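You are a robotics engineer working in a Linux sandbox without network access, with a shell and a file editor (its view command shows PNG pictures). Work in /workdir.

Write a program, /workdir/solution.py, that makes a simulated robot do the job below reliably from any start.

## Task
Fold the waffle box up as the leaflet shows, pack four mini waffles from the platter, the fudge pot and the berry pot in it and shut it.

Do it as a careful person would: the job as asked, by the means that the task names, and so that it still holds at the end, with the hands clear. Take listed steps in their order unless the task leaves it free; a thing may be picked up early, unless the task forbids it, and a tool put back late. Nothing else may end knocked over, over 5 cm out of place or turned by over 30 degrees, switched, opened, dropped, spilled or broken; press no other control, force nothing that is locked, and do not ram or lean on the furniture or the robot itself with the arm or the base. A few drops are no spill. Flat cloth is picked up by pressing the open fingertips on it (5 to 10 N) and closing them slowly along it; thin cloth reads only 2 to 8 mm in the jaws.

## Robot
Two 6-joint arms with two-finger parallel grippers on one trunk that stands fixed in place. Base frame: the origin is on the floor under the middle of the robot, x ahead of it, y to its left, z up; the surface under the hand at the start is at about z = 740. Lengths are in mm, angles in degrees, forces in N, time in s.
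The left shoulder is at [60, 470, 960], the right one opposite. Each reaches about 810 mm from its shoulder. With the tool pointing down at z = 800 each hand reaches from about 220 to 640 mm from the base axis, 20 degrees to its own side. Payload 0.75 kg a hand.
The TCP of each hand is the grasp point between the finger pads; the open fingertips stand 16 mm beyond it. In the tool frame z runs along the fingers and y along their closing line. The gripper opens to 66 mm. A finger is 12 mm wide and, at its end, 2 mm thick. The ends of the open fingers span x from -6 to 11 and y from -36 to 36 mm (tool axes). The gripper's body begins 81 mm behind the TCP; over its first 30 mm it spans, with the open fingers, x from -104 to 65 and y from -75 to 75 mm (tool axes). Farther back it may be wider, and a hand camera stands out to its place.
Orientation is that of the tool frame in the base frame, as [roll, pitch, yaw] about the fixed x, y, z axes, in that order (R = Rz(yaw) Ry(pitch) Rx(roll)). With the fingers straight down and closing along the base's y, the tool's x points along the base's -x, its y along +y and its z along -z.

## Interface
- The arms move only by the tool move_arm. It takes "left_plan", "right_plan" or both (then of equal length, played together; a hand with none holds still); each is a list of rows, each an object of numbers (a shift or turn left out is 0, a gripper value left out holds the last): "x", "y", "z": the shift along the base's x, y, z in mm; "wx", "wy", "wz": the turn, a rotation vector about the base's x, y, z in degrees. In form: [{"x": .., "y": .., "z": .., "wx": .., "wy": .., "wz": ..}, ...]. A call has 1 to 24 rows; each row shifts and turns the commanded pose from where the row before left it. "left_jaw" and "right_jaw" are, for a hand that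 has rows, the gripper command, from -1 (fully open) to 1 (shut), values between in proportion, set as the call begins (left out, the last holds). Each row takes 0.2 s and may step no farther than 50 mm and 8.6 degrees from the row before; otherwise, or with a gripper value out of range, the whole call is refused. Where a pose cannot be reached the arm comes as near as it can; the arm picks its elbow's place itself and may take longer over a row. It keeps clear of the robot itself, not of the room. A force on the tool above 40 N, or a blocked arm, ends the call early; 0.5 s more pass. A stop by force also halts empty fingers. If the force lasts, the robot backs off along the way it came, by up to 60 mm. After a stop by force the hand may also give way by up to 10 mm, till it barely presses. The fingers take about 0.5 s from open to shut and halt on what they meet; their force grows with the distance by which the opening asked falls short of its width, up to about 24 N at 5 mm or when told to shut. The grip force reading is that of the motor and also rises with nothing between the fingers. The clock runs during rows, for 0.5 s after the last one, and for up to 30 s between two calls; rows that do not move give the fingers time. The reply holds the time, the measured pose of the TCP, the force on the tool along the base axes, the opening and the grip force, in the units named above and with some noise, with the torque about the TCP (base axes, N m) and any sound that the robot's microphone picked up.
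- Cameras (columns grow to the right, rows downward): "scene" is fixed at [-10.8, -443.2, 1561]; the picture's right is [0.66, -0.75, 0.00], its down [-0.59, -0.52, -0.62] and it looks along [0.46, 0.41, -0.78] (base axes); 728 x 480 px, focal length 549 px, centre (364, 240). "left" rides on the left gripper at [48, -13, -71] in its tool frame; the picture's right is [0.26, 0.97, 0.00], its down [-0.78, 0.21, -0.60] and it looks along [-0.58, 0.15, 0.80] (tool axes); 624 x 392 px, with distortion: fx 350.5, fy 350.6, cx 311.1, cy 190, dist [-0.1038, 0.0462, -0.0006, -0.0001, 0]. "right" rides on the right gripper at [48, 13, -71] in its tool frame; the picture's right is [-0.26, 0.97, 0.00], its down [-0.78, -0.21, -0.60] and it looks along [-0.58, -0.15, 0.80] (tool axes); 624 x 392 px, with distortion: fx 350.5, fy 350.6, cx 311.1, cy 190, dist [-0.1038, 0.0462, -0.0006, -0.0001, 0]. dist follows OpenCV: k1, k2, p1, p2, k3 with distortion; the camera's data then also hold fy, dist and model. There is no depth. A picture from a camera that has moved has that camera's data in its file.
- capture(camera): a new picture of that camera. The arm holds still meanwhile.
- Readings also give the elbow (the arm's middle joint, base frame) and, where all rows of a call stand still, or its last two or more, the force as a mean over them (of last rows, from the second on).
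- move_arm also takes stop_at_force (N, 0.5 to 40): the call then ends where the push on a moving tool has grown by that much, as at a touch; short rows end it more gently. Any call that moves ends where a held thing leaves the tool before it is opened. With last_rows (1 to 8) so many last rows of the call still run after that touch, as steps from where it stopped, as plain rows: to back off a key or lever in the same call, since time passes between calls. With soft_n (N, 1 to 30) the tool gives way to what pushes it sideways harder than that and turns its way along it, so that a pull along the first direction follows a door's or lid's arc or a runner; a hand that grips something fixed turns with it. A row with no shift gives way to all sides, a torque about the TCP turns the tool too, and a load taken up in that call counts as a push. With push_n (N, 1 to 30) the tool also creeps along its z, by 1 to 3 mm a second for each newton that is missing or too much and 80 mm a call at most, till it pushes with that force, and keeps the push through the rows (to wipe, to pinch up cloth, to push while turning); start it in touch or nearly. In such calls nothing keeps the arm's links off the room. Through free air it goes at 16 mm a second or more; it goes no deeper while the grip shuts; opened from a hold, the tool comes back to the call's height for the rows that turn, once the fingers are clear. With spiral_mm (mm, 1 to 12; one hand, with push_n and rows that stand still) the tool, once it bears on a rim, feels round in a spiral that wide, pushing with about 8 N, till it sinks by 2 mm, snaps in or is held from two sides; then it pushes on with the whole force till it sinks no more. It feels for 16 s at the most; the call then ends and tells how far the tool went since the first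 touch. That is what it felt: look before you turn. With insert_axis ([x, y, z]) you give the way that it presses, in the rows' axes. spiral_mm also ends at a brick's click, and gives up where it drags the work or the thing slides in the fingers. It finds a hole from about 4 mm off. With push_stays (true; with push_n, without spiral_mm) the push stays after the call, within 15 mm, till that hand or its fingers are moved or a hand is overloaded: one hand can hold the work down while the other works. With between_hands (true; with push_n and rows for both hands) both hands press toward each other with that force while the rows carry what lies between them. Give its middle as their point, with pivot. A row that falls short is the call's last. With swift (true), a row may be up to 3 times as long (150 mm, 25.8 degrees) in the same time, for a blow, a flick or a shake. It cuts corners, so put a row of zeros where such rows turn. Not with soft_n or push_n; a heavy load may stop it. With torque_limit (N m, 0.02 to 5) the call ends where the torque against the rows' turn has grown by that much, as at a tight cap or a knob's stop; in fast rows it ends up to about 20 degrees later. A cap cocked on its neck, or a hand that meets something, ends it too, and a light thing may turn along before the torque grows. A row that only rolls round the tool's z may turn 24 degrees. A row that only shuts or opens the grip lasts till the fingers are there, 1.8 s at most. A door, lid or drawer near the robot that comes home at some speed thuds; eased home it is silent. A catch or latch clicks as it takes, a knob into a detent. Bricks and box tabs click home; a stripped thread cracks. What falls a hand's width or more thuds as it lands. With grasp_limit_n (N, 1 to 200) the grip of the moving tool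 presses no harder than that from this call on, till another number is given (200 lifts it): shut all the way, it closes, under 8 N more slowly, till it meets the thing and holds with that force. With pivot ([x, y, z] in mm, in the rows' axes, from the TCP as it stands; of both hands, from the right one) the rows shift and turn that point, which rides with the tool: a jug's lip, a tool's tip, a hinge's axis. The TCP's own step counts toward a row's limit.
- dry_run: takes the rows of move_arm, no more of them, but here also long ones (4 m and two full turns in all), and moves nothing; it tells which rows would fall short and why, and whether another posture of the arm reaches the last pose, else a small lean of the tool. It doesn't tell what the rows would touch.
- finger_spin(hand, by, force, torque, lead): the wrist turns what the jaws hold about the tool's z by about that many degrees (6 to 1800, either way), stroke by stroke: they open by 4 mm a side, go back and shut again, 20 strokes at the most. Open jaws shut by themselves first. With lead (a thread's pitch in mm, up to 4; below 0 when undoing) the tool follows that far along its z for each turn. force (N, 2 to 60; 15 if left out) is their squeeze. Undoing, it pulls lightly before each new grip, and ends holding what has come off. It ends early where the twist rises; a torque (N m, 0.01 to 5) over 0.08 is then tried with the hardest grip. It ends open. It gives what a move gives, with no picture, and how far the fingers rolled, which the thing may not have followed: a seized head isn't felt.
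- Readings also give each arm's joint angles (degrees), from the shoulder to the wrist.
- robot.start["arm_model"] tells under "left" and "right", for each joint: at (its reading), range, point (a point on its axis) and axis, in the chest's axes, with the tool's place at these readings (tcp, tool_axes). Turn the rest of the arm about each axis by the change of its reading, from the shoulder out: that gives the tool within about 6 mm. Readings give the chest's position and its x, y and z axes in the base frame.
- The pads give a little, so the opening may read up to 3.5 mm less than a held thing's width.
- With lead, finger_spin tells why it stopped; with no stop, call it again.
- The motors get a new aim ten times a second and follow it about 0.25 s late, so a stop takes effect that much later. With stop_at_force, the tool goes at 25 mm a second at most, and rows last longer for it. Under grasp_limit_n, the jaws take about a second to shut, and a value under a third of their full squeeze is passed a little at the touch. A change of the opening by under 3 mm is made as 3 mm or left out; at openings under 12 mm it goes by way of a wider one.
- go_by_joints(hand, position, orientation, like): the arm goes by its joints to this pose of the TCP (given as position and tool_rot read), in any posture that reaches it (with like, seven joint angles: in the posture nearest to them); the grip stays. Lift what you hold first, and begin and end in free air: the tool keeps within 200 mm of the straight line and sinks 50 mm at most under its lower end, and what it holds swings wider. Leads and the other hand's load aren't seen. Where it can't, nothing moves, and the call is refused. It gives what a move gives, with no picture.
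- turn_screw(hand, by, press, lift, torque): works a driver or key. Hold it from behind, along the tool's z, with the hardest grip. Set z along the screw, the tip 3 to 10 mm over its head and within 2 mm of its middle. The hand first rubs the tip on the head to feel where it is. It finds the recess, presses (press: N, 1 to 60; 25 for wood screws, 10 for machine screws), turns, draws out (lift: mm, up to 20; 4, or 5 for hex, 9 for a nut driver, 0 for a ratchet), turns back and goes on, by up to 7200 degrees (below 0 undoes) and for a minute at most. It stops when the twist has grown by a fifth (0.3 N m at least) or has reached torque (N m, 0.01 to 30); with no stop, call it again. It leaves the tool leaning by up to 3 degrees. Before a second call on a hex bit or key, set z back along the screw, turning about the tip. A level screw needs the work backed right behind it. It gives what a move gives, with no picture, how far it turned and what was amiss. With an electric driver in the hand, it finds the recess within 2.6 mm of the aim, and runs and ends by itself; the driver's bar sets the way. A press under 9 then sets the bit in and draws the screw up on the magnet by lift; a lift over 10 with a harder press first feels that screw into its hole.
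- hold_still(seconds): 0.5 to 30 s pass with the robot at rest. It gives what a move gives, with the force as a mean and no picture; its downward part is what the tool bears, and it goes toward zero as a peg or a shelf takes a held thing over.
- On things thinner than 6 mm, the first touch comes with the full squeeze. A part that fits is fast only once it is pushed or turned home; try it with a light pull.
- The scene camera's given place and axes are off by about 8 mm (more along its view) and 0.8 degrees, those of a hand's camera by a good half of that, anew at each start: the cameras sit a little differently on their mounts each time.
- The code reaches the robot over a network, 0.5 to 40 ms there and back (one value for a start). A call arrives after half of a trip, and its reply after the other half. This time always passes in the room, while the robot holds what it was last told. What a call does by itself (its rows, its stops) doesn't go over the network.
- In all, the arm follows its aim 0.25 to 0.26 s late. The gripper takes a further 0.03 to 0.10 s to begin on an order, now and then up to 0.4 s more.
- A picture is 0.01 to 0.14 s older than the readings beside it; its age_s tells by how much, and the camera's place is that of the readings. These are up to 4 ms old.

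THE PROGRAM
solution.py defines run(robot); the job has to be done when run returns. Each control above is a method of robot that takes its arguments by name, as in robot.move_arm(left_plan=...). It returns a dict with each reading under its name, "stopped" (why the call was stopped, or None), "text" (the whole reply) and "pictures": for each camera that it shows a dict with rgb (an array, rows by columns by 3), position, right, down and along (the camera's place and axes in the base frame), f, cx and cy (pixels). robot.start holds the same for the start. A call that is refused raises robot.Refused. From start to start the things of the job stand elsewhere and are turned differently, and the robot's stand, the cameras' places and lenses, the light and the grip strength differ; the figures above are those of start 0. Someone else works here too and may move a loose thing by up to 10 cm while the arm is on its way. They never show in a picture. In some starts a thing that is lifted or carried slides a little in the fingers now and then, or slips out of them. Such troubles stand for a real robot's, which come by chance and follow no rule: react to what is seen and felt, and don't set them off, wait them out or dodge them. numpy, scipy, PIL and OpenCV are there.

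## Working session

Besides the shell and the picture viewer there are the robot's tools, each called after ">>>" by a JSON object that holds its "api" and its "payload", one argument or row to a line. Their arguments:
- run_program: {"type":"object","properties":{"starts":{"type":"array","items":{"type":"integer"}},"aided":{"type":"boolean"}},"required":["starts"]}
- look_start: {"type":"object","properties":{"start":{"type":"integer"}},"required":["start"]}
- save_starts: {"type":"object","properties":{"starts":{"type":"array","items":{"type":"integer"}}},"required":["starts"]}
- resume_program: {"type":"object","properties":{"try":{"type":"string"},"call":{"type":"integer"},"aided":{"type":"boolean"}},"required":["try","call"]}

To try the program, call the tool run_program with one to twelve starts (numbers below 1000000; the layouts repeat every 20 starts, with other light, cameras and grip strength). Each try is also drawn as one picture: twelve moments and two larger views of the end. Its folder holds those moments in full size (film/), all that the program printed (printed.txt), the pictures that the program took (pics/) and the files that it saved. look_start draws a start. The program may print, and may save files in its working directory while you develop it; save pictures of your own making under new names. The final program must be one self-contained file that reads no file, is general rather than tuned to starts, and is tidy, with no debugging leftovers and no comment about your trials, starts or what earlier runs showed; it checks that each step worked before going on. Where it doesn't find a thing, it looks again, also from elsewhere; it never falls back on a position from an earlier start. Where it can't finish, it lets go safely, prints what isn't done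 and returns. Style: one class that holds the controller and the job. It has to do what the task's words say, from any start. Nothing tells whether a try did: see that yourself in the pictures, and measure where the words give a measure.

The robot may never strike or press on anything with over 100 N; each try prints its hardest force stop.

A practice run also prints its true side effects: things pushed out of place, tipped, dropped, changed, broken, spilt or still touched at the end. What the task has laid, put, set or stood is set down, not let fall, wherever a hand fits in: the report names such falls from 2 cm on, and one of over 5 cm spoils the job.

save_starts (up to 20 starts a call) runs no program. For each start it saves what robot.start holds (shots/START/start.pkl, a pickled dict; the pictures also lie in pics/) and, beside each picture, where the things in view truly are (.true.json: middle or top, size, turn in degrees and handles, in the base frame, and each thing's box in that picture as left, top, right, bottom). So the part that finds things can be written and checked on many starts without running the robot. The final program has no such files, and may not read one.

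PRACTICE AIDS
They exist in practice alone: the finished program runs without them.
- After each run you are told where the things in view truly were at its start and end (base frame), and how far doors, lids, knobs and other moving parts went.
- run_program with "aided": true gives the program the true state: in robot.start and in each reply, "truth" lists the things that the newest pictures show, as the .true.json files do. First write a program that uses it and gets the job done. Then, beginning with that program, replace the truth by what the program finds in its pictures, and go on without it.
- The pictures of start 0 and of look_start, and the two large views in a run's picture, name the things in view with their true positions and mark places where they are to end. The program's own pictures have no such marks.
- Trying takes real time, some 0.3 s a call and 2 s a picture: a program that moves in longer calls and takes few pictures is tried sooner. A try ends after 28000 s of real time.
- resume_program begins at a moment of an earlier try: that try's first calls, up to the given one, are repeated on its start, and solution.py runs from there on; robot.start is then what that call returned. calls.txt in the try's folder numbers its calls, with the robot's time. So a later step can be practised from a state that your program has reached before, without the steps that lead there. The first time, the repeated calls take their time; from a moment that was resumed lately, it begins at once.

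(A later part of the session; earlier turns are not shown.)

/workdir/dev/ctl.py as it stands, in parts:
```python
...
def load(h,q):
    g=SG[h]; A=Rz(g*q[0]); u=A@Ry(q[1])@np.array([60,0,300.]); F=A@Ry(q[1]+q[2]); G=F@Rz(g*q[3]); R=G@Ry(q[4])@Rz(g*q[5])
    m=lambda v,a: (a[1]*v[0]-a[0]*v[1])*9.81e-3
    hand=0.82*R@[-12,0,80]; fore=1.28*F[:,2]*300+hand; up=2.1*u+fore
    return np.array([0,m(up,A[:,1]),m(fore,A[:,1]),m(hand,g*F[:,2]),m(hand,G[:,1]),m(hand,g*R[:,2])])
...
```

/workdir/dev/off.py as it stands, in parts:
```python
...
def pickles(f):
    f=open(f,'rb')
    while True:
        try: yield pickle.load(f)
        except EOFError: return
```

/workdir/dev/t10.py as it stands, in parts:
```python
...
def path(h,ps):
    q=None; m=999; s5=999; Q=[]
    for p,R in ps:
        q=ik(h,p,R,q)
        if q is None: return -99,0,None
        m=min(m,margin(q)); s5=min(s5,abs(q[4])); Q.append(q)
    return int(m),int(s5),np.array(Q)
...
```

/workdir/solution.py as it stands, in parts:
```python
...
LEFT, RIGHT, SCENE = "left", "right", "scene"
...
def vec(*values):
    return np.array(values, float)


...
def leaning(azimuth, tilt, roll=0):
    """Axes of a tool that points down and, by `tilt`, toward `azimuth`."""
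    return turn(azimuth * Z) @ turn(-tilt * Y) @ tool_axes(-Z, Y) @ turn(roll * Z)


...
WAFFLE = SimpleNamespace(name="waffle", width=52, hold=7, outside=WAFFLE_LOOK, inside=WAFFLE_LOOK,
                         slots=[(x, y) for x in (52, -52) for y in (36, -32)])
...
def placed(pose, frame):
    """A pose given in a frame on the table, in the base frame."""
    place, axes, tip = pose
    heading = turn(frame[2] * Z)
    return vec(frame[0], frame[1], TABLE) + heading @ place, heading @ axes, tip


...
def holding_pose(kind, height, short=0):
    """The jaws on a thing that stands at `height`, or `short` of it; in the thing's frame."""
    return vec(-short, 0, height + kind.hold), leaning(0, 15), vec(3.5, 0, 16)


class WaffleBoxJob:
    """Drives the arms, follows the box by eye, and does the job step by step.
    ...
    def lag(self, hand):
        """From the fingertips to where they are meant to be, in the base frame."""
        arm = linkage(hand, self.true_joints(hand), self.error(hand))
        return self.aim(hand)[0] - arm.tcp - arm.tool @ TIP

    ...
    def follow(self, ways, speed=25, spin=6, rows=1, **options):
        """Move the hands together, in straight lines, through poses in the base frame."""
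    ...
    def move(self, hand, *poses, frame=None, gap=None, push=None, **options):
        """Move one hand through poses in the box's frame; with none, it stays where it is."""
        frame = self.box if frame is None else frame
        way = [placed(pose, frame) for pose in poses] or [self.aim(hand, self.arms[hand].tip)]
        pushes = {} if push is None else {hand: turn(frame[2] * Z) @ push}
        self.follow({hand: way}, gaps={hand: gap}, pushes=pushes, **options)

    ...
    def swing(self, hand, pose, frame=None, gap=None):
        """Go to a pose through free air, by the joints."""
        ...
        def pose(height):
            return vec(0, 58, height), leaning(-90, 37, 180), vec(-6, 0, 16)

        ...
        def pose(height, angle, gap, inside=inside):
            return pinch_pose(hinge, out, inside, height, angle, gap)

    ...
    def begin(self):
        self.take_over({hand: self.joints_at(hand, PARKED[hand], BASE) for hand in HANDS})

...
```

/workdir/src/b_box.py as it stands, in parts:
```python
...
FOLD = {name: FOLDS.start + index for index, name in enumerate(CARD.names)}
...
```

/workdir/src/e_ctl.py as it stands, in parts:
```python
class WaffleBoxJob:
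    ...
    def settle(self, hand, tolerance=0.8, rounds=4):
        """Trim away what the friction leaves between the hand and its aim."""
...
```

>>> {"api": "run_program", "payload": {
  "starts": [2,19,24],
  "aided": true
}}

```text
start 2: the program ran to its end; ended at 302 s after 243 calls; force stops 0; side effects: none; picture: runs/108_start2/film.png
truly, at the start (base frame, mm): waffle box middle [441.0, 104.0, 741.0], turned -8.0 degrees; mini waffle middle [466.0, -248.0, 758.0], turned -94.0 degrees; waffle box inside top [441.0, 106.0, 743.0], turned -8.0 degrees; mini waffle middle [378.0, -329.0, 758.0], turned -95.0 degrees; mini waffle middle [464.0, -332.0, 758.0], turned -89.0 degrees; mini waffle middle [381.0, -245.0, 758.0], turned -90.0 degrees; fudge pot middle [552.0, -251.0, 764.0], turned -83.0 degrees; berry pot middle [550.0, -335.0, 764.0], turned -103.0 degrees; platter middle [464.0, -290.0, 744.0], turned -92.0 degrees; waffle box left front ear middle [307.0, 0.0, 741.0], turned to -0.0 degrees (shut 90.0, open 0.0); waffle box left side middle [325.0, 121.0, 741.0], turned to 0.0 degrees (shut 90.0, open 0.0); waffle box front wall middle [423.0, -17.0, 741.0], turned to -0.0 degrees (shut 90.0, open 0.0); waffle box wall top middle [419.0, -45.0, 741.0], turned to -0.0 degrees (shut 90.0, open 0.0); waffle box inner wall middle [415.0, -74.0, 741.0], turned to 0.0 degrees (shut 90.0, open 0.0); waffle box left back ear middle [342.0, 241.0, 741.0], turned to 0.0 degrees (shut 90.0, open 0.0); waffle box right front ear middle [539.0, -34.0, 741.0], turned to -0.0 degrees (shut 90.0, open 0.0)
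truly, at the end (base frame, mm): waffle box middle [441.0, 104.0, 741.0], turned -8.0 degrees; mini waffle middle [466.0, -248.0, 758.0], turned -94.0 degrees; waffle box inside top [441.0, 106.0, 743.0], turned -8.0 degrees; mini waffle middle [378.0, -329.0, 758.0], turned -95.0 degrees; mini waffle middle [464.0, -332.0, 758.0], turned -89.0 degrees; mini waffle middle [381.0, -245.0, 758.0], turned -90.0 degrees; fudge pot middle [552.0, -251.0, 764.0], turned -83.0 degrees; berry pot middle [550.0, -335.0, 764.0], turned -103.0 degrees; waffle box front wall middle [423.0, -17.0, 741.0], turned to -0.0 degrees (shut 90.0, open 0.0); waffle box right side middle [557.0, 87.0, 741.0], turned to 0.0 degrees (shut 90.0, open 0.0); waffle box wall top middle [419.0, -45.0, 741.0], turned to -0.0 degrees (shut 90.0, open 0.0); waffle box right front ear middle [539.0, -34.0, 741.0], turned to -0.0 degrees (shut 90.0, open 0.0); waffle box inner wall middle [415.0, -74.0, 741.0], turned to 0.0 degrees (shut 90.0, open 0.0); waffle box left side middle [325.0, 121.0, 741.0], turned to 0.0 degrees (shut 90.0, open 0.0); waffle box left front ear middle [307.0, 0.0, 741.0], turned to -0.0 degrees (shut 90.0, open 0.0); waffle box back wall middle [458.0, 225.0, 741.0], turned to -0.0 degrees (shut 90.0, open 0.0)
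truly, parts that move: waffle box left front ear turns from 90 (shut) to 0 (open) degrees: -0 at the start, -0 to -0 on the way, -0 at the end; waffle box left side turns from 90 (shut) to 0 (open) degrees: 0 at the start, 0 to 0 on the way, 0 at the end; waffle box front wall turns from 90 (shut) to 0 (open) degrees: -0 at the start, -0 to -0 on the way, -0 at the end; waffle box wall top turns from 90 (shut) to 0 (open) degrees: -0 at the start, -0 to -0 on the way, -0 at the end; waffle box inner wall turns from 90 (shut) to 0 (open) degrees: 0 at the start, 0 to 0 on the way, 0 at the end; waffle box left back ear turns from 90 (shut) to 0 (open) degrees: 0 at the start, 0 to 0 on the way, 0 at the end; waffle box right front ear turns from 90 (shut) to 0 (open) degrees: -0 at the start, -0 to -0 on the way, -0 at the end; waffle box left lid wing turns from 90 (shut) to 0 (open) degrees: 0 at the start, 0 to 0 on the way, 0 at the end

start 19: the program ran to its end; ended at 300 s after 243 calls; force stops 0; side effects: none; picture: runs/108_start19/film.png
truly, at the start (base frame, mm): waffle box middle [451.0, 22.0, 741.0], turned -5.0 degrees; mini waffle middle [465.0, -320.0, 758.0], turned -80.0 degrees; waffle box inside top [451.0, 23.0, 743.0], turned -5.0 degrees; mini waffle middle [379.0, -331.0, 758.0], turned -86.0 degrees; mini waffle middle [455.0, -237.0, 758.0], turned -85.0 degrees; mini waffle middle [369.0, -247.0, 758.0], turned -81.0 degrees; fudge pot middle [540.0, -227.0, 764.0], turned -74.0 degrees; berry pot middle [550.0, -310.0, 764.0], turned -94.0 degrees; waffle box left side middle [334.0, 31.0, 741.0], turned to 0.0 degrees (shut 90.0, open 0.0); waffle box left front ear middle [325.0, -91.0, 741.0], turned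 to -0.0 degrees (shut 90.0, open 0.0); waffle box left back ear middle [344.0, 153.0, 741.0], turned to 0.0 degrees (shut 90.0, open 0.0); waffle box front wall middle [441.0, -100.0, 741.0], turned to -0.0 degrees (shut 90.0, open 0.0); waffle box wall top middle [439.0, -129.0, 741.0], turned to -0.0 degrees (shut 90.0, open 0.0); waffle box inner wall middle [437.0, -157.0, 741.0], turned to 0.0 degrees (shut 90.0, open 0.0); waffle box back wall middle [461.0, 144.0, 741.0], turned to -0.0 degrees (shut 90.0, open 0.0); waffle box right side middle [568.0, 12.0, 741.0], turned to 0.0 degrees (shut 90.0, open 0.0)
truly, at the end (base frame, mm): waffle box middle [451.0, 22.0, 741.0], turned -5.0 degrees; mini waffle middle [465.0, -320.0, 758.0], turned -80.0 degrees; waffle box inside top [451.0, 23.0, 743.0], turned -5.0 degrees; mini waffle middle [379.0, -331.0, 758.0], turned -86.0 degrees; mini waffle middle [455.0, -237.0, 758.0], turned -85.0 degrees; mini waffle middle [369.0, -247.0, 758.0], turned -81.0 degrees; fudge pot middle [540.0, -227.0, 764.0], turned -74.0 degrees; berry pot middle [550.0, -310.0, 764.0], turned -94.0 degrees; waffle box back wall middle [461.0, 144.0, 741.0], turned to -0.0 degrees (shut 90.0, open 0.0); waffle box left side middle [334.0, 31.0, 741.0], turned to 0.0 degrees (shut 90.0, open 0.0); waffle box right side middle [568.0, 12.0, 741.0], turned to 0.0 degrees (shut 90.0, open 0.0); waffle box left back ear middle [344.0, 153.0, 741.0], turned to 0.0 degrees (shut 90.0, open 0.0); waffle box right back ear middle [577.0, 134.0, 741.0], turned to 0.0 degrees (shut 90.0, open 0.0); waffle box front wall middle [441.0, -100.0, 741.0], turned to -0.0 degrees (shut 90.0, open 0.0); waffle box wall top middle [439.0, -129.0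, 741.0], turned to -0.0 degrees (shut 90.0, open 0.0); waffle box left front ear middle [325.0, -91.0, 741.0], turned to -0.0 degrees (shut 90.0, open 0.0)
truly, parts that move: waffle box left side turns from 90 (shut) to 0 (open) degrees: 0 at the start, 0 to 0 on the way, 0 at the end; waffle box left front ear turns from 90 (shut) to 0 (open) degrees: -0 at the start, -0 to -0 on the way, -0 at the end; waffle box left back ear turns from 90 (shut) to 0 (open) degrees: 0 at the start, 0 to 0 on the way, 0 at the end; waffle box front wall turns from 90 (shut) to 0 (open) degrees: -0 at the start, -0 to -0 on the way, -0 at the end; waffle box wall top turns from 90 (shut) to 0 (open) degrees: -0 at the start, -0 to -0 on the way, -0 at the end; waffle box inner wall turns from 90 (shut) to 0 (open) degrees: 0 at the start, 0 to 0 on the way, 0 at the end; waffle box back wall turns from 90 (shut) to 0 (open) degrees: -0 at the start, -0 to -0 on the way, -0 at the end; waffle box right side turns from 90 (shut) to 0 (open) degrees: 0 at the start, 0 to 0 on the way, 0 at the end

start 24: the program ran to its end; ended at 296 s after 243 calls; force stops 0; side effects: none; picture: runs/108_start24/film.png
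truly, at the start (base frame, mm): waffle box middle [448.0, 82.0, 741.0], turned -8.0 degrees; mini waffle middle [487.0, -230.0, 758.0], turned -98.0 degrees; waffle box inside top [448.0, 83.0, 743.0], turned -8.0 degrees; mini waffle middle [393.0, -305.0, 758.0], turned -99.0 degrees; mini waffle middle [401.0, -221.0, 758.0], turned -94.0 degrees; mini waffle middle [479.0, -313.0, 758.0], turned -93.0 degrees; fudge pot middle [573.0, -238.0, 764.0], turned -87.0 degrees; berry pot middle [564.0, -322.0, 764.0], turned -107.0 degrees; waffle box left front ear middle [314.0, -22.0, 741.0], turned to -0.0 degrees (shut 90.0, open 0.0); waffle box left side middle [332.0, 99.0, 741.0], turned to 0.0 degrees (shut 90.0, open 0.0); waffle box front wall middle [430.0, -39.0, 741.0], turned to -0.0 degrees (shut 90.0, open 0.0); waffle box wall top middle [426.0, -68.0, 741.0], turned to -0.0 degrees (shut 90.0, open 0.0); waffle box inner wall middle [421.0, -96.0, 741.0], turned to 0.0 degrees (shut 90.0, open 0.0); platter middle [482.0, -271.0, 744.0], turned -96.0 degrees; waffle box left back ear middle [350.0, 219.0, 741.0], turned to 0.0 degrees (shut 90.0, open 0.0); waffle box back wall middle [466.0, 203.0, 741.0], turned to -0.0 degrees (shut 90.0, open 0.0)
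truly, at the end (base frame, mm): waffle box middle [448.0, 82.0, 741.0], turned -8.0 degrees; mini waffle middle [487.0, -230.0, 758.0], turned -98.0 degrees; waffle box inside top [448.0, 83.0, 743.0], turned -8.0 degrees; mini waffle middle [393.0, -305.0, 758.0], turned -99.0 degrees; mini waffle middle [401.0, -221.0, 758.0], turned -94.0 degrees; mini waffle middle [479.0, -313.0, 758.0], turned -93.0 degrees; fudge pot middle [573.0, -238.0, 764.0], turned -87.0 degrees; berry pot middle [564.0, -322.0, 764.0], turned -107.0 degrees; waffle box front wall middle [430.0, -39.0, 741.0], turned to -0.0 degrees (shut 90.0, open 0.0); waffle box right side middle [564.0, 64.0, 741.0], turned to 0.0 degrees (shut 90.0, open 0.0); waffle box left side middle [332.0, 99.0, 741.0], turned to 0.0 degrees (shut 90.0, open 0.0); waffle box wall top middle [426.0, -68.0, 741.0], turned to -0.0 degrees (shut 90.0, open 0.0); waffle box back wall middle [466.0, 203.0, 741.0], turned to -0.0 degrees (shut 90.0, open 0.0); waffle box right front ear middle [546.0, -57.0, 741.0], turned to -0.0 degrees (shut 90.0, open 0.0); waffle box inner wall middle [421.0, -96.0, 741.0], turned to 0.0 degrees (shut 90.0, open 0.0); waffle box left front ear middle [314.0, -22.0, 741.0], turned to -0.0 degrees (shut 90.0, open 0.0)
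truly, parts that move: waffle box left front ear turns from 90 (shut) to 0 (open) degrees: -0 at the start, -0 to -0 on the way, -0 at the end; waffle box left side turns from 90 (shut) to 0 (open) degrees: 0 at the start, 0 to 0 on the way, 0 at the end; waffle box front wall turns from 90 (shut) to 0 (open) degrees: -0 at the start, -0 to -0 on the way, -0 at the end; waffle box wall top turns from 90 (shut) to 0 (open) degrees: -0 at the start, -0 to -0 on the way, -0 at the end; waffle box inner wall turns from 90 (shut) to 0 (open) degrees: 0 at the start, 0 to 0 on the way, 0 at the end; waffle box left back ear turns from 90 (shut) to 0 (open) degrees: 0 at the start, 0 to 0 on the way, 0 at the end; waffle box back wall turns from 90 (shut) to 0 (open) degrees: -0 at the start, -0 to -0 on the way, -0 at the end; waffle box left lid wing turns from 90 (shut) to 0 (open) degrees: 0 at the start, 0 to 0 on the way, 0 at the end
```

```bash
cd /workdir/dev && cat > q8.py <<'E'
import pickle,glob,numpy as np
np.set_printoptions(precision=2,suppress=True,linewidth=200)
D=[x for f in sorted(glob.glob('/workdir/runs/108_start*/settle.pkl')) for x in pickle.load(open(f,'rb'))]
for v in range(4):
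    L=np.array([[np.linalg.norm(r[0]) for r in x[2]] for x in D if x[1]==v]); Zl=np.array([[r[0][2] for r in x[2]] for x in D if x[1]==v])
    print(v,'mean',L.mean(0),'max',L.max(0),'z mean',Zl.mean(0))
for x in [D[40],D[41],D[1+24],D[43]]:
    print(x[0],x[1],'w',x[2][0][3][1:3])
    for r in x[2]: print('   lag',r[0],'miss',r[1][:5],'off',r[2][:3],'s',r[4][:5])
E
python3 q8.py
```

```text
0 mean [2.08 2.67 1.68 1.69 1.46] max [4.34 9.15 3.78 4.4  3.23] z mean [-0.45  1.81  0.56 -0.82 -0.44]
1 mean [2.13 2.77 2.22 1.89 1.76] max [4.26 6.19 4.86 3.75 4.36] z mean [-0.66  2.23  0.88 -0.82 -0.19]
2 mean [2.31 2.67 2.3  1.75 1.63] max [5.49 7.29 5.06 4.61 6.87] z mean [-0.3   2.12  1.58  1.    0.01]
3 mean [2.29 3.31 2.39 1.7  1.74] max [8.66 6.82 8.89 5.88 5.01] z mean [-0.58  2.94  1.53  0.23 -0.23]
right 0 w [9.45 3.88]
   lag [-2.71  0.03 -0.15] miss [ 0.19 -0.23  0.43  0.07  0.04] off [-0.16 -0.38 -0.27] s [-1.  1.  1. -1. -1.]
   lag [-2.19  2.14  3.76] miss [ 0.21 -0.22 -0.32  0.27  0.38] off [ 0.16 -2.12  0.16] s [ 1. -1.  1. -1. -1.]
   lag [-0.03 -0.52 -0.33] miss [-0.01 -0.26  0.58 -0.06 -0.43] off [ 0.37 -2.34 -0.72] s [ 1. -1. -1.  1.  1.]
   lag [ 0.27 -0.85 -0.73] miss [-0.03 -0.16  0.46 -0.13 -0.31] off [ 0.37 -2.6  -0.17] s [ 1. -1.  1.  1. -1.]
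   lag [ 0.14 -1.38 -2.14] miss [-0.05 -0.09  0.59 -0.11 -0.37] off [ 0.37 -2.76  0.29] s [ 1. -1.  1.  1. -1.]
right 1 w [9.45 3.88]
   lag [-0.97  0.24  0.94] miss [-0.01  0.17 -0.58  0.34  0.69] off [ 0.3  -0.45 -0.21] s [ 1.  1.  1. -1. -1.]
   lag [ 1.64 -0.35  2.76] miss [-0.22 -0.21 -0.14  0.21  0.06] off [ 0.3  -0.27 -0.9 ] s [ 1.  1. -1.  1.  1.]
   lag [ 0.84 -3.11 -3.64] miss [-0.19 -0.27  1.22 -0.18 -0.76] off [-0.09 -2.07 -1.04] s [-1. -1. -1.  1.  1.]
   lag [-1.01 -1.07 -1.55] miss [ 0.06  0.15 -0.03 -0.08  0.36] off [-0.28 -2.34 -0.33] s [-1. -1.  1. -1. -1.]
   lag [-0.46  1.92  2.86] miss [ 0.09  0.06 -0.68  0.16  0.43] off [ 0.1  -0.49 -0.33] s [ 1.  1.  1. -1.  1.]
left 1 w [8.67 3.65]
   lag [-0.88  1.26 -1.1 ] miss [-0.06  0.05  0.13  0.03  0.18] off [-0.16 -0.36 -0.25] s [-1.  1.  1.  0. -1.]
   lag [ 1.19 -1.76  2.09] miss [ 0.08 -0.   -0.42 -0.03  0.06] off [-0.22 -0.31 -0.12] s [-1.  1.  1.  0.  1.]
   lag [ 0.91 -1.78  2.39] miss [ 0.09 -0.18 -0.15 -0.01 -0.17] off [ 0.13 -0.31 -0.83] s [ 1.  1. -1.  0.  1.]
   lag [0.22 0.3  1.8 ] miss [-0.02 -0.19 -0.01 -0.06  0.12] off [ 0.22 -1.95 -0.98] s [ 1. -1. -1.  0. -1.]
   lag [-0.36  0.96 -1.19] miss [-0.04  0.12  0.01 -0.04  0.15] off [ 0.22 -2.14 -0.98] s [ 1. -1. -1.  0.  1.]
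right 3 w [9.45 3.88]
   lag [-1.08  0.88  0.56] miss [ 0.18  0.36 -0.81 -0.08  0.79] off [-0.24 -0.29 -0.27] s [-1.  1.  1. -1. -1.]
   lag [-0.54  2.1   5.66] miss [ 0.08 -0.34 -0.43  0.23  0.32] off [ 0.07  0.06 -0.82] s [ 1.  1. -1. -1.  1.]
   lag [ 0.34 -1.76 -0.64] miss [-0.11 -0.33  0.75 -0.04 -0.4 ] off [ 0.15 -1.59 -1.25] s [ 1. -1. -1.  1.  1.]
   lag [ 0.12 -2.09 -1.54] miss [-0.12 -0.25  0.76 -0.01 -0.34] off [-0.11 -1.92 -0.55] s [-1. -1.  1.  1. -1.]
   lag [0.07 0.69 3.87] miss [ 0.03 -0.18 -0.38  0.02  0.4 ] off [-0.23 -2.17  0.21] s [-1. -1.  1.  1. -1.]
```

```bash
cd /workdir && cat > dev/x_settle.py <<'E'

import pickle
def run(robot):
    j=WaffleBoxJob(robot); j.begin(); rng=np.random.default_rng(1); out=[]; hand=RIGHT
    W=[t for t in robot.start.get('truth',[]) if 'mini' in t['name']]
    def down(pose,frame,z0,z1,gain,stop=99):
        r=[]; trim=0*Z; low=99
        for z in np.arange(z0,z1,-2.5):
            place,axes,tip=placed(pose(z),frame)
            j.follow({hand:[(place+trim,axes,tip)]})
            off=(j.lag(hand)-trim); f=j.reply['right_contact_force'][2]
            r.append((z,*off,f)); off[2]=0
            if np.linalg.norm(off)>0.8: trim=trim+gain*off
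            if len(r)>2:
                if f>low+stop: break
                low=np.median([x[4] for x in r[1:]])
        return np.array(r)
    for k in range(12):
        frame=vec(*[(422,8),(320,-62),(400,-280),(520,-300),(422,-62),(370,8)][k//2],3); pose=lambda z:holding_pose(WAFFLE,z)
        j.swing(hand,pose(150),frame+vec(*rng.normal(0,6,2),0)); j.move(hand,pose(90),frame=frame,speed=15)
        out.append((k%2,down(pose,frame,87.5,58,0.5*(k%2))))
    for k,w in enumerate(W[:3]):
        frame=vec(w['centre'][0],w['centre'][1]+33,0); pose=lambda z:(vec(0,0,z),leaning(0,15),vec(3.5,0,16))
        j.swing(hand,pose(120),frame); j.move(hand,pose(55),frame=frame,speed=15)
        out.append((2,down(pose,frame,52.5,14,0.5,2.5))); j.move(hand,pose(100),frame=frame)
    pickle.dump(out,open('settle.pkl','wb'))
E
cat src/[a-h]_*.py dev/x_settle.py > solution.py && python3 dev/mock.py
```

```text
ok 194 calls
```

>>> {"api": "run_program", "payload": {
  "starts": [19,24],
  "aided": true
}}

```text
start 19: the program ran to its end; ended at 193 s after 218 calls; force stops 0; side effects: none; picture: runs/109_start19/film.png
truly, at the start (base frame, mm): waffle box middle [451.0, 22.0, 741.0], turned -5.0 degrees; mini waffle middle [465.0, -320.0, 758.0], turned -80.0 degrees; waffle box inside top [451.0, 23.0, 743.0], turned -5.0 degrees; mini waffle middle [379.0, -331.0, 758.0], turned -86.0 degrees; mini waffle middle [455.0, -237.0, 758.0], turned -85.0 degrees; mini waffle middle [369.0, -247.0, 758.0], turned -81.0 degrees; fudge pot middle [540.0, -227.0, 764.0], turned -74.0 degrees; berry pot middle [550.0, -310.0, 764.0], turned -94.0 degrees; waffle box left side middle [334.0, 31.0, 741.0], turned to 0.0 degrees (shut 90.0, open 0.0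); waffle box left front ear middle [325.0, -91.0, 741.0], turned to -0.0 degrees (shut 90.0, open 0.0); waffle box left back ear middle [344.0, 153.0, 741.0], turned to 0.0 degrees (shut 90.0, open 0.0); waffle box front wall middle [441.0, -100.0, 741.0], turned to -0.0 degrees (shut 90.0, open 0.0); waffle box wall top middle [439.0, -129.0, 741.0], turned to -0.0 degrees (shut 90.0, open 0.0); waffle box inner wall middle [437.0, -157.0, 741.0], turned to 0.0 degrees (shut 90.0, open 0.0); waffle box back wall middle [461.0, 144.0, 741.0], turned to -0.0 degrees (shut 90.0, open 0.0); waffle box right side middle [568.0, 12.0, 741.0], turned to 0.0 degrees (shut 90.0, open 0.0)
truly, at the end (base frame, mm): waffle box middle [451.0, 22.0, 741.0], turned -5.0 degrees; mini waffle middle [465.0, -320.0, 758.0], turned -80.0 degrees; waffle box inside top [451.0, 23.0, 743.0], turned -5.0 degrees; mini waffle middle [379.0, -331.0, 758.0], turned -86.0 degrees; mini waffle middle [455.0, -239.0, 758.0], turned -85.0 degrees; mini waffle middle [369.0, -247.0, 758.0], turned -81.0 degrees; fudge pot middle [540.0, -227.0, 764.0], turned -74.0 degrees; berry pot middle [550.0, -310.0, 764.0], turned -94.0 degrees; waffle box inner wall middle [437.0, -157.0, 741.0], turned to 0.0 degrees (shut 90.0, open 0.0); platter middle [459.0, -279.0, 744.0], turned -83.0 degrees; waffle box wall top middle [439.0, -129.0, 741.0], turned to -0.0 degrees (shut 90.0, open 0.0); waffle box front wall middle [441.0, -100.0, 741.0], turned to -0.0 degrees (shut 90.0, open 0.0); waffle box right front ear middle [558.0, -110.0, 741.0], turned to -0.0 degrees (shut 90.0, open 0.0); waffle box left front ear middle [325.0, -91.0, 741.0], turned to -0.0 degrees (shut 90.0, open 0.0); waffle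 box right side middle [568.0, 12.0, 741.0], turned to 0.0 degrees (shut 90.0, open 0.0); waffle box left lid wing middle [364.0, 272.0, 741.0], turned to 0.0 degrees (shut 90.0, open 0.0)
truly, parts that move: waffle box left side turns from 90 (shut) to 0 (open) degrees: 0 at the start, 0 to 0 on the way, 0 at the end; waffle box left front ear turns from 90 (shut) to 0 (open) degrees: -0 at the start, -0 to -0 on the way, -0 at the end; waffle box left back ear turns from 90 (shut) to 0 (open) degrees: 0 at the start, 0 to 0 on the way, 0 at the end; waffle box front wall turns from 90 (shut) to 0 (open) degrees: -0 at the start, -0 to -0 on the way, -0 at the end; waffle box wall top turns from 90 (shut) to 0 (open) degrees: -0 at the start, -0 to -0 on the way, -0 at the end; waffle box inner wall turns from 90 (shut) to 0 (open) degrees: 0 at the start, 0 to 0 on the way, 0 at the end; waffle box back wall turns from 90 (shut) to 0 (open) degrees: -0 at the start, -0 to -0 on the way, -0 at the end; waffle box right side turns from 90 (shut) to 0 (open) degrees: 0 at the start, 0 to 0 on the way, 0 at the end

start 24: the program ran to its end; ended at 190 s after 218 calls; force stops 0; side effects: none; picture: runs/109_start24/film.png
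truly, at the start (base frame, mm): waffle box middle [448.0, 82.0, 741.0], turned -8.0 degrees; mini waffle middle [487.0, -230.0, 758.0], turned -98.0 degrees; waffle box inside top [448.0, 83.0, 743.0], turned -8.0 degrees; mini waffle middle [393.0, -305.0, 758.0], turned -99.0 degrees; mini waffle middle [401.0, -221.0, 758.0], turned -94.0 degrees; mini waffle middle [479.0, -313.0, 758.0], turned -93.0 degrees; fudge pot middle [573.0, -238.0, 764.0], turned -87.0 degrees; berry pot middle [564.0, -322.0, 764.0], turned -107.0 degrees; waffle box left front ear middle [314.0, -22.0, 741.0], turned to -0.0 degrees (shut 90.0, open 0.0); waffle box left side middle [332.0, 99.0, 741.0], turned to 0.0 degrees (shut 90.0, open 0.0); waffle box front wall middle [430.0, -39.0, 741.0], turned to -0.0 degrees (shut 90.0, open 0.0); waffle box wall top middle [426.0, -68.0, 741.0], turned to -0.0 degrees (shut 90.0, open 0.0); waffle box inner wall middle [421.0, -96.0, 741.0], turned to 0.0 degrees (shut 90.0, open 0.0); platter middle [482.0, -271.0, 744.0], turned -96.0 degrees; waffle box left back ear middle [350.0, 219.0, 741.0], turned to 0.0 degrees (shut 90.0, open 0.0); waffle box back wall middle [466.0, 203.0, 741.0], turned to -0.0 degrees (shut 90.0, open 0.0)
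truly, at the end (base frame, mm): waffle box middle [448.0, 82.0, 741.0], turned -8.0 degrees; mini waffle middle [487.0, -230.0, 758.0], turned -98.0 degrees; waffle box inside top [448.0, 83.0, 743.0], turned -8.0 degrees; mini waffle middle [393.0, -306.0, 758.0], turned -98.0 degrees; mini waffle middle [400.0, -224.0, 758.0], turned -93.0 degrees; mini waffle middle [479.0, -313.0, 758.0], turned -93.0 degrees; fudge pot middle [573.0, -238.0, 764.0], turned -87.0 degrees; berry pot middle [565.0, -322.0, 764.0], turned -107.0 degrees; waffle box inner wall middle [421.0, -96.0, 741.0], turned to 0.0 degrees (shut 90.0, open 0.0); platter middle [482.0, -271.0, 744.0], turned -96.0 degrees; waffle box wall top middle [426.0, -68.0, 741.0], turned to -0.0 degrees (shut 90.0, open 0.0); waffle box front wall middle [430.0, -39.0, 741.0], turned to -0.0 degrees (shut 90.0, open 0.0); waffle box left front ear middle [314.0, -22.0, 741.0], turned to -0.0 degrees (shut 90.0, open 0.0); waffle box right front ear middle [546.0, -57.0, 741.0], turned to -0.0 degrees (shut 90.0, open 0.0); waffle box left lid wing middle [378.0, 337.0, 741.0], turned to 0.0 degrees (shut 90.0, open 0.0); waffle box lid flap middle [499.0, 430.0, 741.0], turned to 0.0 degrees (shut 90.0, open 0.0)
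truly, parts that move: waffle box left front ear turns from 90 (shut) to 0 (open) degrees: -0 at the start, -0 to -0 on the way, -0 at the end; waffle box left side turns from 90 (shut) to 0 (open) degrees: 0 at the start, 0 to 0 on the way, 0 at the end; waffle box front wall turns from 90 (shut) to 0 (open) degrees: -0 at the start, -0 to -0 on the way, -0 at the end; waffle box wall top turns from 90 (shut) to 0 (open) degrees: -0 at the start, -0 to -0 on the way, -0 at the end; waffle box inner wall turns from 90 (shut) to 0 (open) degrees: 0 at the start, 0 to 0 on the way, 0 at the end; waffle box left back ear turns from 90 (shut) to 0 (open) degrees: 0 at the start, 0 to 0 on the way, 0 at the end; waffle box back wall turns from 90 (shut) to 0 (open) degrees: -0 at the start, -0 to -0 on the way, -0 at the end; waffle box left lid wing turns from 90 (shut) to 0 (open) degrees: 0 at the start, 0 to 0 on the way, 0 at the end
```

```bash
cd /workdir/dev && cat > q8.py <<'E'
import pickle,glob,numpy as np
np.set_printoptions(precision=1,suppress=True,linewidth=200)
D=[x for f in sorted(glob.glob('/workdir/runs/109_start*/settle.pkl')) for x in pickle.load(open(f,'rb'))]
for v in range(2):
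    A=np.array([x[1] for x in D if x[0]==v]); H=np.hypot(A[...,1],A[...,2])
    print(v,'xy mean',H.mean(0),'max',H.max(0)); print('  z',A[...,3].mean(0),A[...,3].min(0),A[...,3].max(0))
    for a in A[:6]: print('    F',a[:,4])
for x in D:
    if x[0]==2: print('z',x[1][-8:,0],'\n lag',x[1][-8:,3],'F',x[1][-8:,4])
E
python3 q8.py
```

```text
0 xy mean [1.7 1.6 1.7 1.7 1.6 1.6 1.6 1.5 1.4 1.4 1.5 1.4] max [2.7 2.6 2.7 3.  2.8 2.5 2.7 2.5 2.4 2.4 2.2 2.3]
  z [-1.4 -1.4 -1.3 -0.9 -1.3 -1.4 -1.2 -1.1 -1.2 -1.1 -1.  -1.5] [-2.8 -2.6 -2.9 -1.9 -2.4 -2.  -2.6 -2.7 -2.4 -2.1 -2.4 -3. ] [-0.  -0.2  1.7  0.9  0.3 -0.7  1.  -0.  -0.3  0.4  0.2 -0.7]
    F [1.9 1.6 1.1 1.6 1.5 2.6 2.  1.2 1.4 1.  2.3 1.9]
    F [2.8 1.8 1.6 1.4 2.5 2.5 2.1 2.3 1.4 2.7 1.9 1.5]
    F [0.9 2.1 1.5 2.1 3.5 1.5 1.4 2.2 1.8 1.4 1.2 2.3]
    F [2.2 1.2 1.7 1.1 1.1 0.4 2.2 1.8 1.6 2.1 1.8 1.5]
    F [1.3 1.3 1.8 1.2 1.8 1.3 1.9 1.9 1.6 1.8 1.7 1.1]
    F [1.9 2.  1.1 0.5 1.9 1.4 1.  2.7 2.6 1.5 1.6 1.7]
1 xy mean [1.6 0.9 0.8 0.9 0.9 0.8 0.9 0.7 0.7 0.8 0.7 0.7] max [2.9 1.5 1.5 2.4 2.3 1.2 1.8 1.8 1.5 1.7 1.7 1.4]
  z [-1.  -0.9 -1.7 -1.  -1.2 -1.3 -1.1 -1.3 -0.9 -1.2 -1.3 -1.2] [-2.5 -3.7 -5.9 -2.7 -2.5 -2.7 -3.1 -2.7 -2.7 -2.7 -2.6 -2.7] [ 1.8  1.  -0.3  0.2 -0.4  0.1  1.   0.5  1.4  0.6  0.3  0.5]
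    F [0.8 2.1 2.3 2.  1.1 2.3 1.6 1.2 1.1 1.5 0.8 1.2]
    F [1.7 2.3 1.8 1.5 1.  1.8 1.8 1.2 1.8 1.8 1.9 1.9]
    F [1.6 1.1 2.  2.  2.1 2.  2.1 2.6 1.6 1.9 1.1 1.1]
    F [1.1 1.8 0.7 1.1 2.  2.2 2.4 0.9 1.5 1.9 1.2 1.8]
    F [1.9 2.4 1.2 0.8 1.5 0.1 2.1 1.2 0.7 2.2 2.1 1.8]
    F [1.5 0.6 1.9 1.3 2.2 0.6 1.4 1.1 0.8 1.1 1.7 2. ]
z [42.5 40.  37.5 35.  32.5 30.  27.5 25. ] 
 lag [-1.6 -1.  -0.6 -0.5 -1.3 -1.3 -2.6 -3.3] F [1.9 1.1 2.3 2.  1.7 2.3 3.  6.4]
z [40.  37.5 35.  32.5 30.  27.5 25.  22.5] 
 lag [-1.5 -1.5 -1.3 -1.6 -1.3 -1.7 -3.1 -4.3] F [2.5 1.8 2.  2.6 1.2 3.  4.6 8.9]
z [37.5 35.  32.5 30.  27.5 25.  22.5 20. ] 
 lag [-2.  -2.6 -2.  -1.5 -2.  -2.6 -3.9 -5.1] F [2.2 2.2 1.9 1.6 0.6 2.9 2.8 6.3]
z [40.  37.5 35.  32.5 30.  27.5 25.  22.5] 
 lag [-3.7 -2.8 -3.6 -3.6 -2.7 -2.7 -2.6 -4.4] F [ 2.1 -0.1  1.7  2.6  1.7  1.8  2.8  4.9]
z [40.  37.5 35.  32.5 30.  27.5 25.  22.5] 
 lag [-2.  -1.9 -2.1 -2.5 -3.2 -3.4 -4.2 -5.4] F [2.5 1.3 1.6 1.6 1.4 1.3 3.8 6.1]
z [40.  37.5 35.  32.5 30.  27.5 25.  22.5] 
 lag [-1.  -0.3 -0.3 -2.6 -3.  -2.3 -3.  -3.9] F [1.2 1.6 3.  1.4 1.8 2.2 3.8 5.8]
```

```bash
cd /workdir; awk '/^== 2/{f=1} /^== 3/{f=0} f' runs/103_start18/log.txt | cut -c1-150; awk '/^== 2/{f=1} /^== 3/{f=0} f' runs/103_start18/trace.txt | grep -v lambda | cut -c1-120 | sed -n '2,28p'
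```

```text
== 2 #138 t265 fold the far side up
  #141 t268 look l (383 73 -0) d(1.1 -1.6 -0.3|0) 269:16 
  #154 t283 look l (383 74 -0) d(0.6 -1.5 -0.2|0) F=4/3 268:20 
  #168 t308 look l (378 75 1) d(1.3 -1.1 -0.2|0) 261:14 
  #182 t332 look l (375 75 1) d(0.9 -1.7 -0.5|0) 253:11 
  #192 t354 look l (371 77 2) d(0.8 -1.0 0.3|0) F=7/6 237:10 
  #206 t378 look l (367 78 3) d(0.7 -1.9 0.2|0) F=10/8 223:9 
  #217 t400 look l (363 80 4) d(0.9 -1.4 -0.2|0) 218:9 
ERR fold_side:1202 crease:1119 the far side does not lift off the table
  #228 t415 look  (364 80 4) d(2.0 -1.4 -0.0|0) 218:9 
  #231 t418 look l (363 80 4) d(1.2 -1.5 -0.2|0) 223:9 
  #245 t443 look l (359 80 5) d(0.8 -2.1 -0.3|0) F=15/14 212:9 
  #259 t468 look l (357 80 5) d(1.1 -2.1 0.2|0) F=22/21 202:15 
  #272 t491 look l (353 81 6) d(0.8 -2.2 -0.4|0) F=35/36 186:9 
  #282 hold l gap 2.4 lag [-0.1  0.9  0.6]
  #284 hold l gap 2.0 lag [1.2 2.2 0.6]
  #290 t528 look l (357 51 -9) d(0.9 -0.8 -0.7|0) F=80/81 227:6 
  #298 hold l gap 2.0 lag [ 0.8 -1.1  2.5]
  #300 hold l gap 2.8 lag [-1.3 -1.1 -0.9]
  #306 t583 look l (356 53 -9) d(0.8 -1.1 -0.7|0) F=86/86 Ffe=-8/-7 Fbe=-8/-7 231:5 
    #139 approach:1003 l 152.6,73.5,75.6 86.6,73.2,75.5 g 66.0 0 F -6,4,0 lag -1,-3,-1
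  #141 t268 look l (383 73 -0) d(1.1 -1.6 -0.3|0) 269:16 
    #142 pinch_up:1130 l 147.4,69.9,6.6 81.5,70.2,9.5 g 66.0 0 F -5,4,2 lag 2,-0,-1
    #143 pinch_up:1131 l 150.0,68.3,6.0 84.1,68.5,8.6 g 66.0 0 F -5,3,1 lag -1,2,0
    #144 pinch_up:1131 l 150.6,70.3,6.4 84.7,70.5,9.4 g 66.0 0 F -6,4,2 lag -1,-0,-0
    #145 pinch_up:1131 l 148.7,71.2,6.0 82.8,71.2,9.6 g 66.0 0 F 6,-3,-3 lag 0,-1,-0
    #146 pinch_up:1131 l 146.9,69.4,4.6 81.0,70.3,7.6 g 66.0 0 F 7,-6,-2 lag 2,0,1
    #147 pinch_up:1132 l 147.1,69.6,-0.1 81.2,70.4,2.7 g 66.0 0 F -1,1,0 lag 2,0,0
    #148 pinch_up:1133 l 146.7,69.9,-1.3 80.8,70.7,1.4 g 66.0 0 F 1,-1,24 lag 2,-0,1
    #149 pinch_up:1135 l 143.6,69.9,-0.8 82.1,70.7,1.7 g 61.6 8 F 5,-3,10 lag 0,-0,1
    #150 pinch_up:1137 l 129.5,70.8,22.9 83.5,70.8,2.2 g 50.4 0 F 1,-2,10 lag 5,-1,3
    #151 pinch_up:1142 l 136.8,71.2,21.9 83.7,71.4,5.5 g 55.6 0 F -1,1,-2 lag -1,-1,-2
    #152 pinch_up:1144 l 147.5,70.2,43.1 81.9,70.4,43.4 g 65.6 0 F 1,-1,-2 lag 2,-0,2
  #154 t283 look l (383 74 -0) d(0.6 -1.5 -0.2|0) F=4/3 268:20 
    #155 pinch_up:1130 l 148.6,71.8,6.4 83.1,71.8,9.5 g 65.6 0 F -5,3,2 lag 3,-2,-0
    #156 pinch_up:1131 l 152.4,69.0,5.6 86.8,69.1,8.3 g 65.6 0 F -6,3,-0 lag -1,1,1
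    #157 pinch_up:1131 l 149.4,71.7,4.4 83.9,71.8,8.1 g 65.6 0 F 7,-5,-2 lag 2,-2,1
    #158 pinch_up:1131 l 150.0,71.0,5.1 84.5,71.2,8.5 g 65.6 0 F 0,0,-2 lag 1,-1,1
    #159 pinch_up:1131 l 151.1,69.0,6.6 85.6,69.7,9.4 g 65.6 0 F -0,-1,-2 lag 0,1,-0
    #160 pinch_up:1132 l 152.4,68.4,1.5 86.8,69.2,3.9 g 65.6 0 F -5,4,0 lag -1,1,-1
    #161 pinch_up:1133 l 152.0,68.5,-1.1 86.5,69.2,1.4 g 65.6 0 F -1,-0,21 lag -1,1,1
    #162 pinch_up:1135 l 141.1,69.5,-0.3 89.5,69.9,1.5 g 51.6 4 F 7,-4,11 lag -1,0,1
    #163 pinch_up:1137 l 125.0,72.3,31.3 86.4,71.8,2.7 g 48.0 0 F 3,-2,9 lag 1,-2,2
    #165 pinch_up:1142 l 133.0,69.8,31.7 86.5,70.1,5.8 g 53.2 0 F -1,1,-2 lag -1,0,-2
    #166 pinch_up:1144 l 151.8,70.8,43.4 85.8,70.7,43.8 g 66.0 0 F 1,-1,-2 lag -0,-1,1
  #168 t308 look l (378 75 1) d(1.3 -1.1 -0.2|0) 261:14 
    #169 pinch_up:1130 l 154.8,67.3,10.1 88.8,67.5,12.4 g 66.0 0 F 1,-1,2 lag -3,3,-4
```

```bash
cd /workdir && cat > dev/q9.py <<'E'
import re,glob,sys
for d in sorted(glob.glob(f'/workdir/runs/{sys.argv[1]}_start*')):
    L=open(d+'/trace.txt').read().split('\n'); stage=None; out={}
    P=[]
    for l in L:
        if l.startswith('== '): stage=int(l.split()[1])
        m=re.match(r' +#(\d+) pinch_up:(\d+) [lr] (\S+) (\S+) g (\S+) (\d+) F (\S+)',l)
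        if m: P.append((int(m.group(2)),eval(m.group(3)),eval(m.group(4)),float(m.group(5)),int(m.group(6)),eval(m.group(7))))
        elif 'look' in l and P:
            by={p[0]:p for p in P}; k=sorted(by)
            if len(k)>=6:
                pr,sq,ti=by[k[-5]],by[k[-4]],by[k[-3]]
                o,i=(1,2) if stage==2 else (2,1)
                out.setdefault(stage,[]).append('[z%.1f/%.1f sq%.0f:%d ti%.0f:%d]'%(pr[i][2],pr[o][2]-pr[i][2],sq[3],sq[4],ti[3],ti[4]))
            P=[]
    for s,v in out.items(): print(d[-7:],s,*v)
E
python3 dev/q9.py 103
```

```text
_start0 1 [z2.3/-2.6 sq60:9 ti51:0] [z2.3/-3.1 sq58:14 ti48:0] [z2.3/-3.0 sq56:14 ti46:17] [z2.3/-3.2 sq52:12 ti47:1]
_start0 2 [z2.3/-2.6 sq57:9 ti51:0] [z2.6/-2.8 sq53:9 ti47:0] [z2.2/-2.3 sq51:7 ti48:2] [z2.3/-2.5 sq49:7 ti46:1]
_start0 5 [z2.5/-2.6 sq61:7 ti58:8] [z2.5/-2.8 sq59:9 ti56:3] [z2.4/-2.6 sq56:6 ti54:0]
start12 1 [z1.6/-2.8 sq61:10 ti50:0] [z1.6/-2.9 sq56:12 ti55:0] [z1.6/-2.9 sq52:13 ti47:2]
start12 2 [z1.5/-2.8 sq59:10 ti54:5] [z1.1/-2.7 sq51:7 ti49:2] [z1.0/-2.3 sq46:6 ti44:0]
start12 5 [z2.5/-2.5 sq62:9 ti59:7] [z2.7/-2.7 sq60:13 ti56:3] [z2.5/-2.7 sq58:10 ti55:1]
start13 1 [z2.0/-3.0 sq58:9 ti56:8] [z2.1/-2.6 sq55:14 ti52:0] [z2.2/-2.8 sq49:10 ti43:4]
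start13 2 [z2.1/-2.8 sq58:9 ti55:6] [z2.2/-2.5 sq52:10 ti50:3]
start13 5 [z2.7/-2.8 sq60:11 ti58:7] [z2.3/-2.1 sq57:3 ti55:0] [z2.5/-2.4 sq56:5 ti54:0]
start18 1 [z1.7/-2.8 sq58:8 ti52:0] [z1.6/-2.8 sq55:13 ti47:0] [z1.6/-2.9 sq54:11 ti49:4] [z1.6/-2.8 sq46:6 ti43:0]
start18 2 [z1.4/-2.7 sq62:8 ti50:0] [z1.4/-2.5 sq52:4 ti48:0] [z1.4/-2.5 sq52:7 ti48:0] [z1.5/-2.7 sq52:9 ti47:0] [z1.4/-2.7 sq51:6 ti47:0] [z1.5/-2.7 sq50:4 ti48:0] [z1.3/-2.6 sq52:9 ti48:0] [z1.3/-2.7 sq50:6 ti48:0] [z1.5/-2.8 sq48:6 ti46:1]
start18 5 [z1.8/-2.8 sq61:8 ti59:7] [z1.9/-2.6 sq58:5 ti56:0] [z1.9/-2.7 sq58:6 ti54:0]
start19 1 [z2.3/-2.8 sq59:10 ti57:8] [z2.2/-2.6 sq55:13 ti48:4] [z2.2/-2.9 sq51:13 ti46:0]
start19 2 [z1.6/-2.7 sq57:9 ti53:5] [z1.8/-2.9 sq51:7 ti49:3] [z1.7/-2.9 sq46:7 ti44:0]
start19 5 [z2.6/-2.5 sq61:9 ti59:9] [z2.6/-2.5 sq60:12 ti57:4] [z2.9/-2.7 sq57:13 ti51:0] [z2.8/-2.6 sq57:16 ti52:0] [z2.9/-2.8 sq56:10 ti52:0]
_start2 1 [z2.0/-3.0 sq60:10 ti53:0] [z2.1/-2.8 sq57:12 ti48:0] [z1.9/-2.8 sq54:12 ti48:3] [z1.9/-3.2 sq50:12 ti45:0]
_start2 2 [z1.7/-2.7 sq57:10 ti52:0] [z1.8/-3.0 sq51:8 ti47:0] [z1.9/-2.7 sq50:8 ti48:1]
_start2 5 [z2.6/-2.4 sq60:9 ti58:8] [z2.6/-2.7 sq61:13 ti53:0] [z2.5/-2.6 sq59:14 ti53:0] [z2.3/-2.6 sq56:8 ti53:0]
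start21 1 [z1.8/-2.7 sq59:9 ti57:8] [z2.0/-2.9 sq55:13 ti50:4] [z1.9/-3.0 sq50:12 ti44:0]
start21 2 [z1.2/-2.3 sq55:9 ti52:5] [z1.3/-2.7 sq52:7 ti50:2] [z1.0/-2.6 sq46:7 ti44:0]
start21 5 [z2.4/-2.6 sq61:8 ti58:10] [z2.4/-2.5 sq59:13 ti56:4] [z2.3/-2.5 sq56:8 ti53:0]
start24 1 [z2.2/-2.8 sq60:8 ti56:6] [z2.3/-2.9 sq55:13 ti51:3] [z2.2/-2.9 sq50:11 ti44:4]
start24 2 [z1.8/-2.6 sq58:8 ti50:0] [z1.9/-2.7 sq52:8 ti50:2] [z1.9/-2.1 sq46:2 ti46:1]
start24 5 [z2.5/-2.4 sq60:8 ti58:8] [z2.6/-2.6 sq60:14 ti57:4] [z2.2/-2.5 sq55:3 ti52:0]
start35 1 [z1.9/-2.9 sq61:8 ti50:0] [z2.0/-3.2 sq55:13 ti50:4] [z2.0/-3.1 sq48:12 ti45:0]
start35 2 [z1.9/-2.4 sq57:10 ti52:0] [z2.1/-2.5 sq51:9 ti49:2] [z2.1/-2.8 sq48:8 ti46:0]
start35 5 [z2.6/-2.4 sq60:8 ti59:8] [z2.6/-2.5 sq59:8 ti56:1] [z2.9/-2.7 sq55:6 ti52:0]
_start5 1 [z2.4/-2.8 sq60:10 ti58:9] [z2.4/-2.7 sq55:12 ti49:4] [z2.6/-2.9 sq49:13 ti44:0]
_start5 2 [z2.0/-2.6 sq58:8 ti52:0] [z2.3/-2.8 sq54:9 ti49:4] [z2.2/-2.5 sq46:7 ti44:0]
_start5 5 [z2.6/-2.3 sq60:9 ti58:8] [z2.5/-2.6 sq60:13 ti56:4] [z2.7/-2.6 sq58:13 ti56:0] [z2.5/-2.5 sq56:10 ti55:0] [z2.6/-2.5 sq56:7 ti53:0]
```

```bash
cd /workdir && cat > dev/q10.py <<'E'
import re,glob,sys,pickle
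sys.path.insert(0,'/workdir/dev')
from off import pickles,FOLD
for d in sorted(glob.glob(f'/workdir/runs/{sys.argv[1]}_start*')):
    try: LL=list(pickles(d+'/looks.pkl'))
    except FileNotFoundError: continue
    out={}
    for L in LL:
        if L['scans'] and len(L['scans'])==1 and list(L['scans'].values())[0]==(0,60):
            p=list(L['scans'])[0]; out.setdefault(p,[]).append('%.0f'%L['state'][FOLD[p]])
    print(d[-7:],' | '.join(p[:4]+' '+' '.join(v) for p,v in out.items()))
E
python3 dev/q10.py 103;  python3 dev/q10.py 099
```

```text
_start0 near 3 5 18 34 | far  6 12 22 33 | wall 1 2 13 22
start12 near 3 18 33 | far  7 25 39 | wall 1 3 13 22
start13 near 12 24 34 | far  8 30 | wall 1 3 13 24
start18 near 1 10 27 41 | far  3 4 4 6 8 9 14 21 36 | wall -0 2 12 23
start19 near 11 23 36 | far  7 27 39 | wall 1 2 17 18 18 28
_start2 near 4 16 27 37 | far  5 12 29 | wall 2 4 10 15 25
start21 near 8 22 28 | far  6 25 38 | wall 1 2 16 28
start24 near 10 22 31 | far  9 22 32 | wall 1 2 16 26
start35 near 6 23 39 | far  7 21 35 | wall 1 3 15 26
_start5 near 10 27 41 | far  10 26 38 | wall 2 3 12 15 16 25
_start1 near 5 19 29 | far  5 12 28 | wall 0 3 17 28
start10 near 13 29 | far  10 20 35 | wall 1 2 13 15 17 27
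start11 near 9 26 29 | far  9 25 38 | wall 2 4 7 15 24
start14 near 12 27 | far  7 12 28 | wall 6 6 11 22
start15 near 11 22 33 | far  8 17 32 | wall 1 2 12 14 16 25
start16 near 14 26 33 | far  -1 0 0 0 1 0 -0 0 0 1 0 0
_start3 near 9 27 | far  9 20 34 | wall 1 2 13 23
_start4 near 11 25 28 | far  7 23 34 | wall 3 4 13 23
_start6 near 10 23 36 | far  5 7 13 29 | wall 1 4 18 19 28
_start7 near 11 25 28 | far  5 20 35 | wall -0 2 9 18 27
_start8 near 12 7 21 33 | far  5 8 12 29 | wall 1 2 7 17 28
_start9 near 1 10 27 40 | far  10 19 32 | wall 2 2 15 16 27
```

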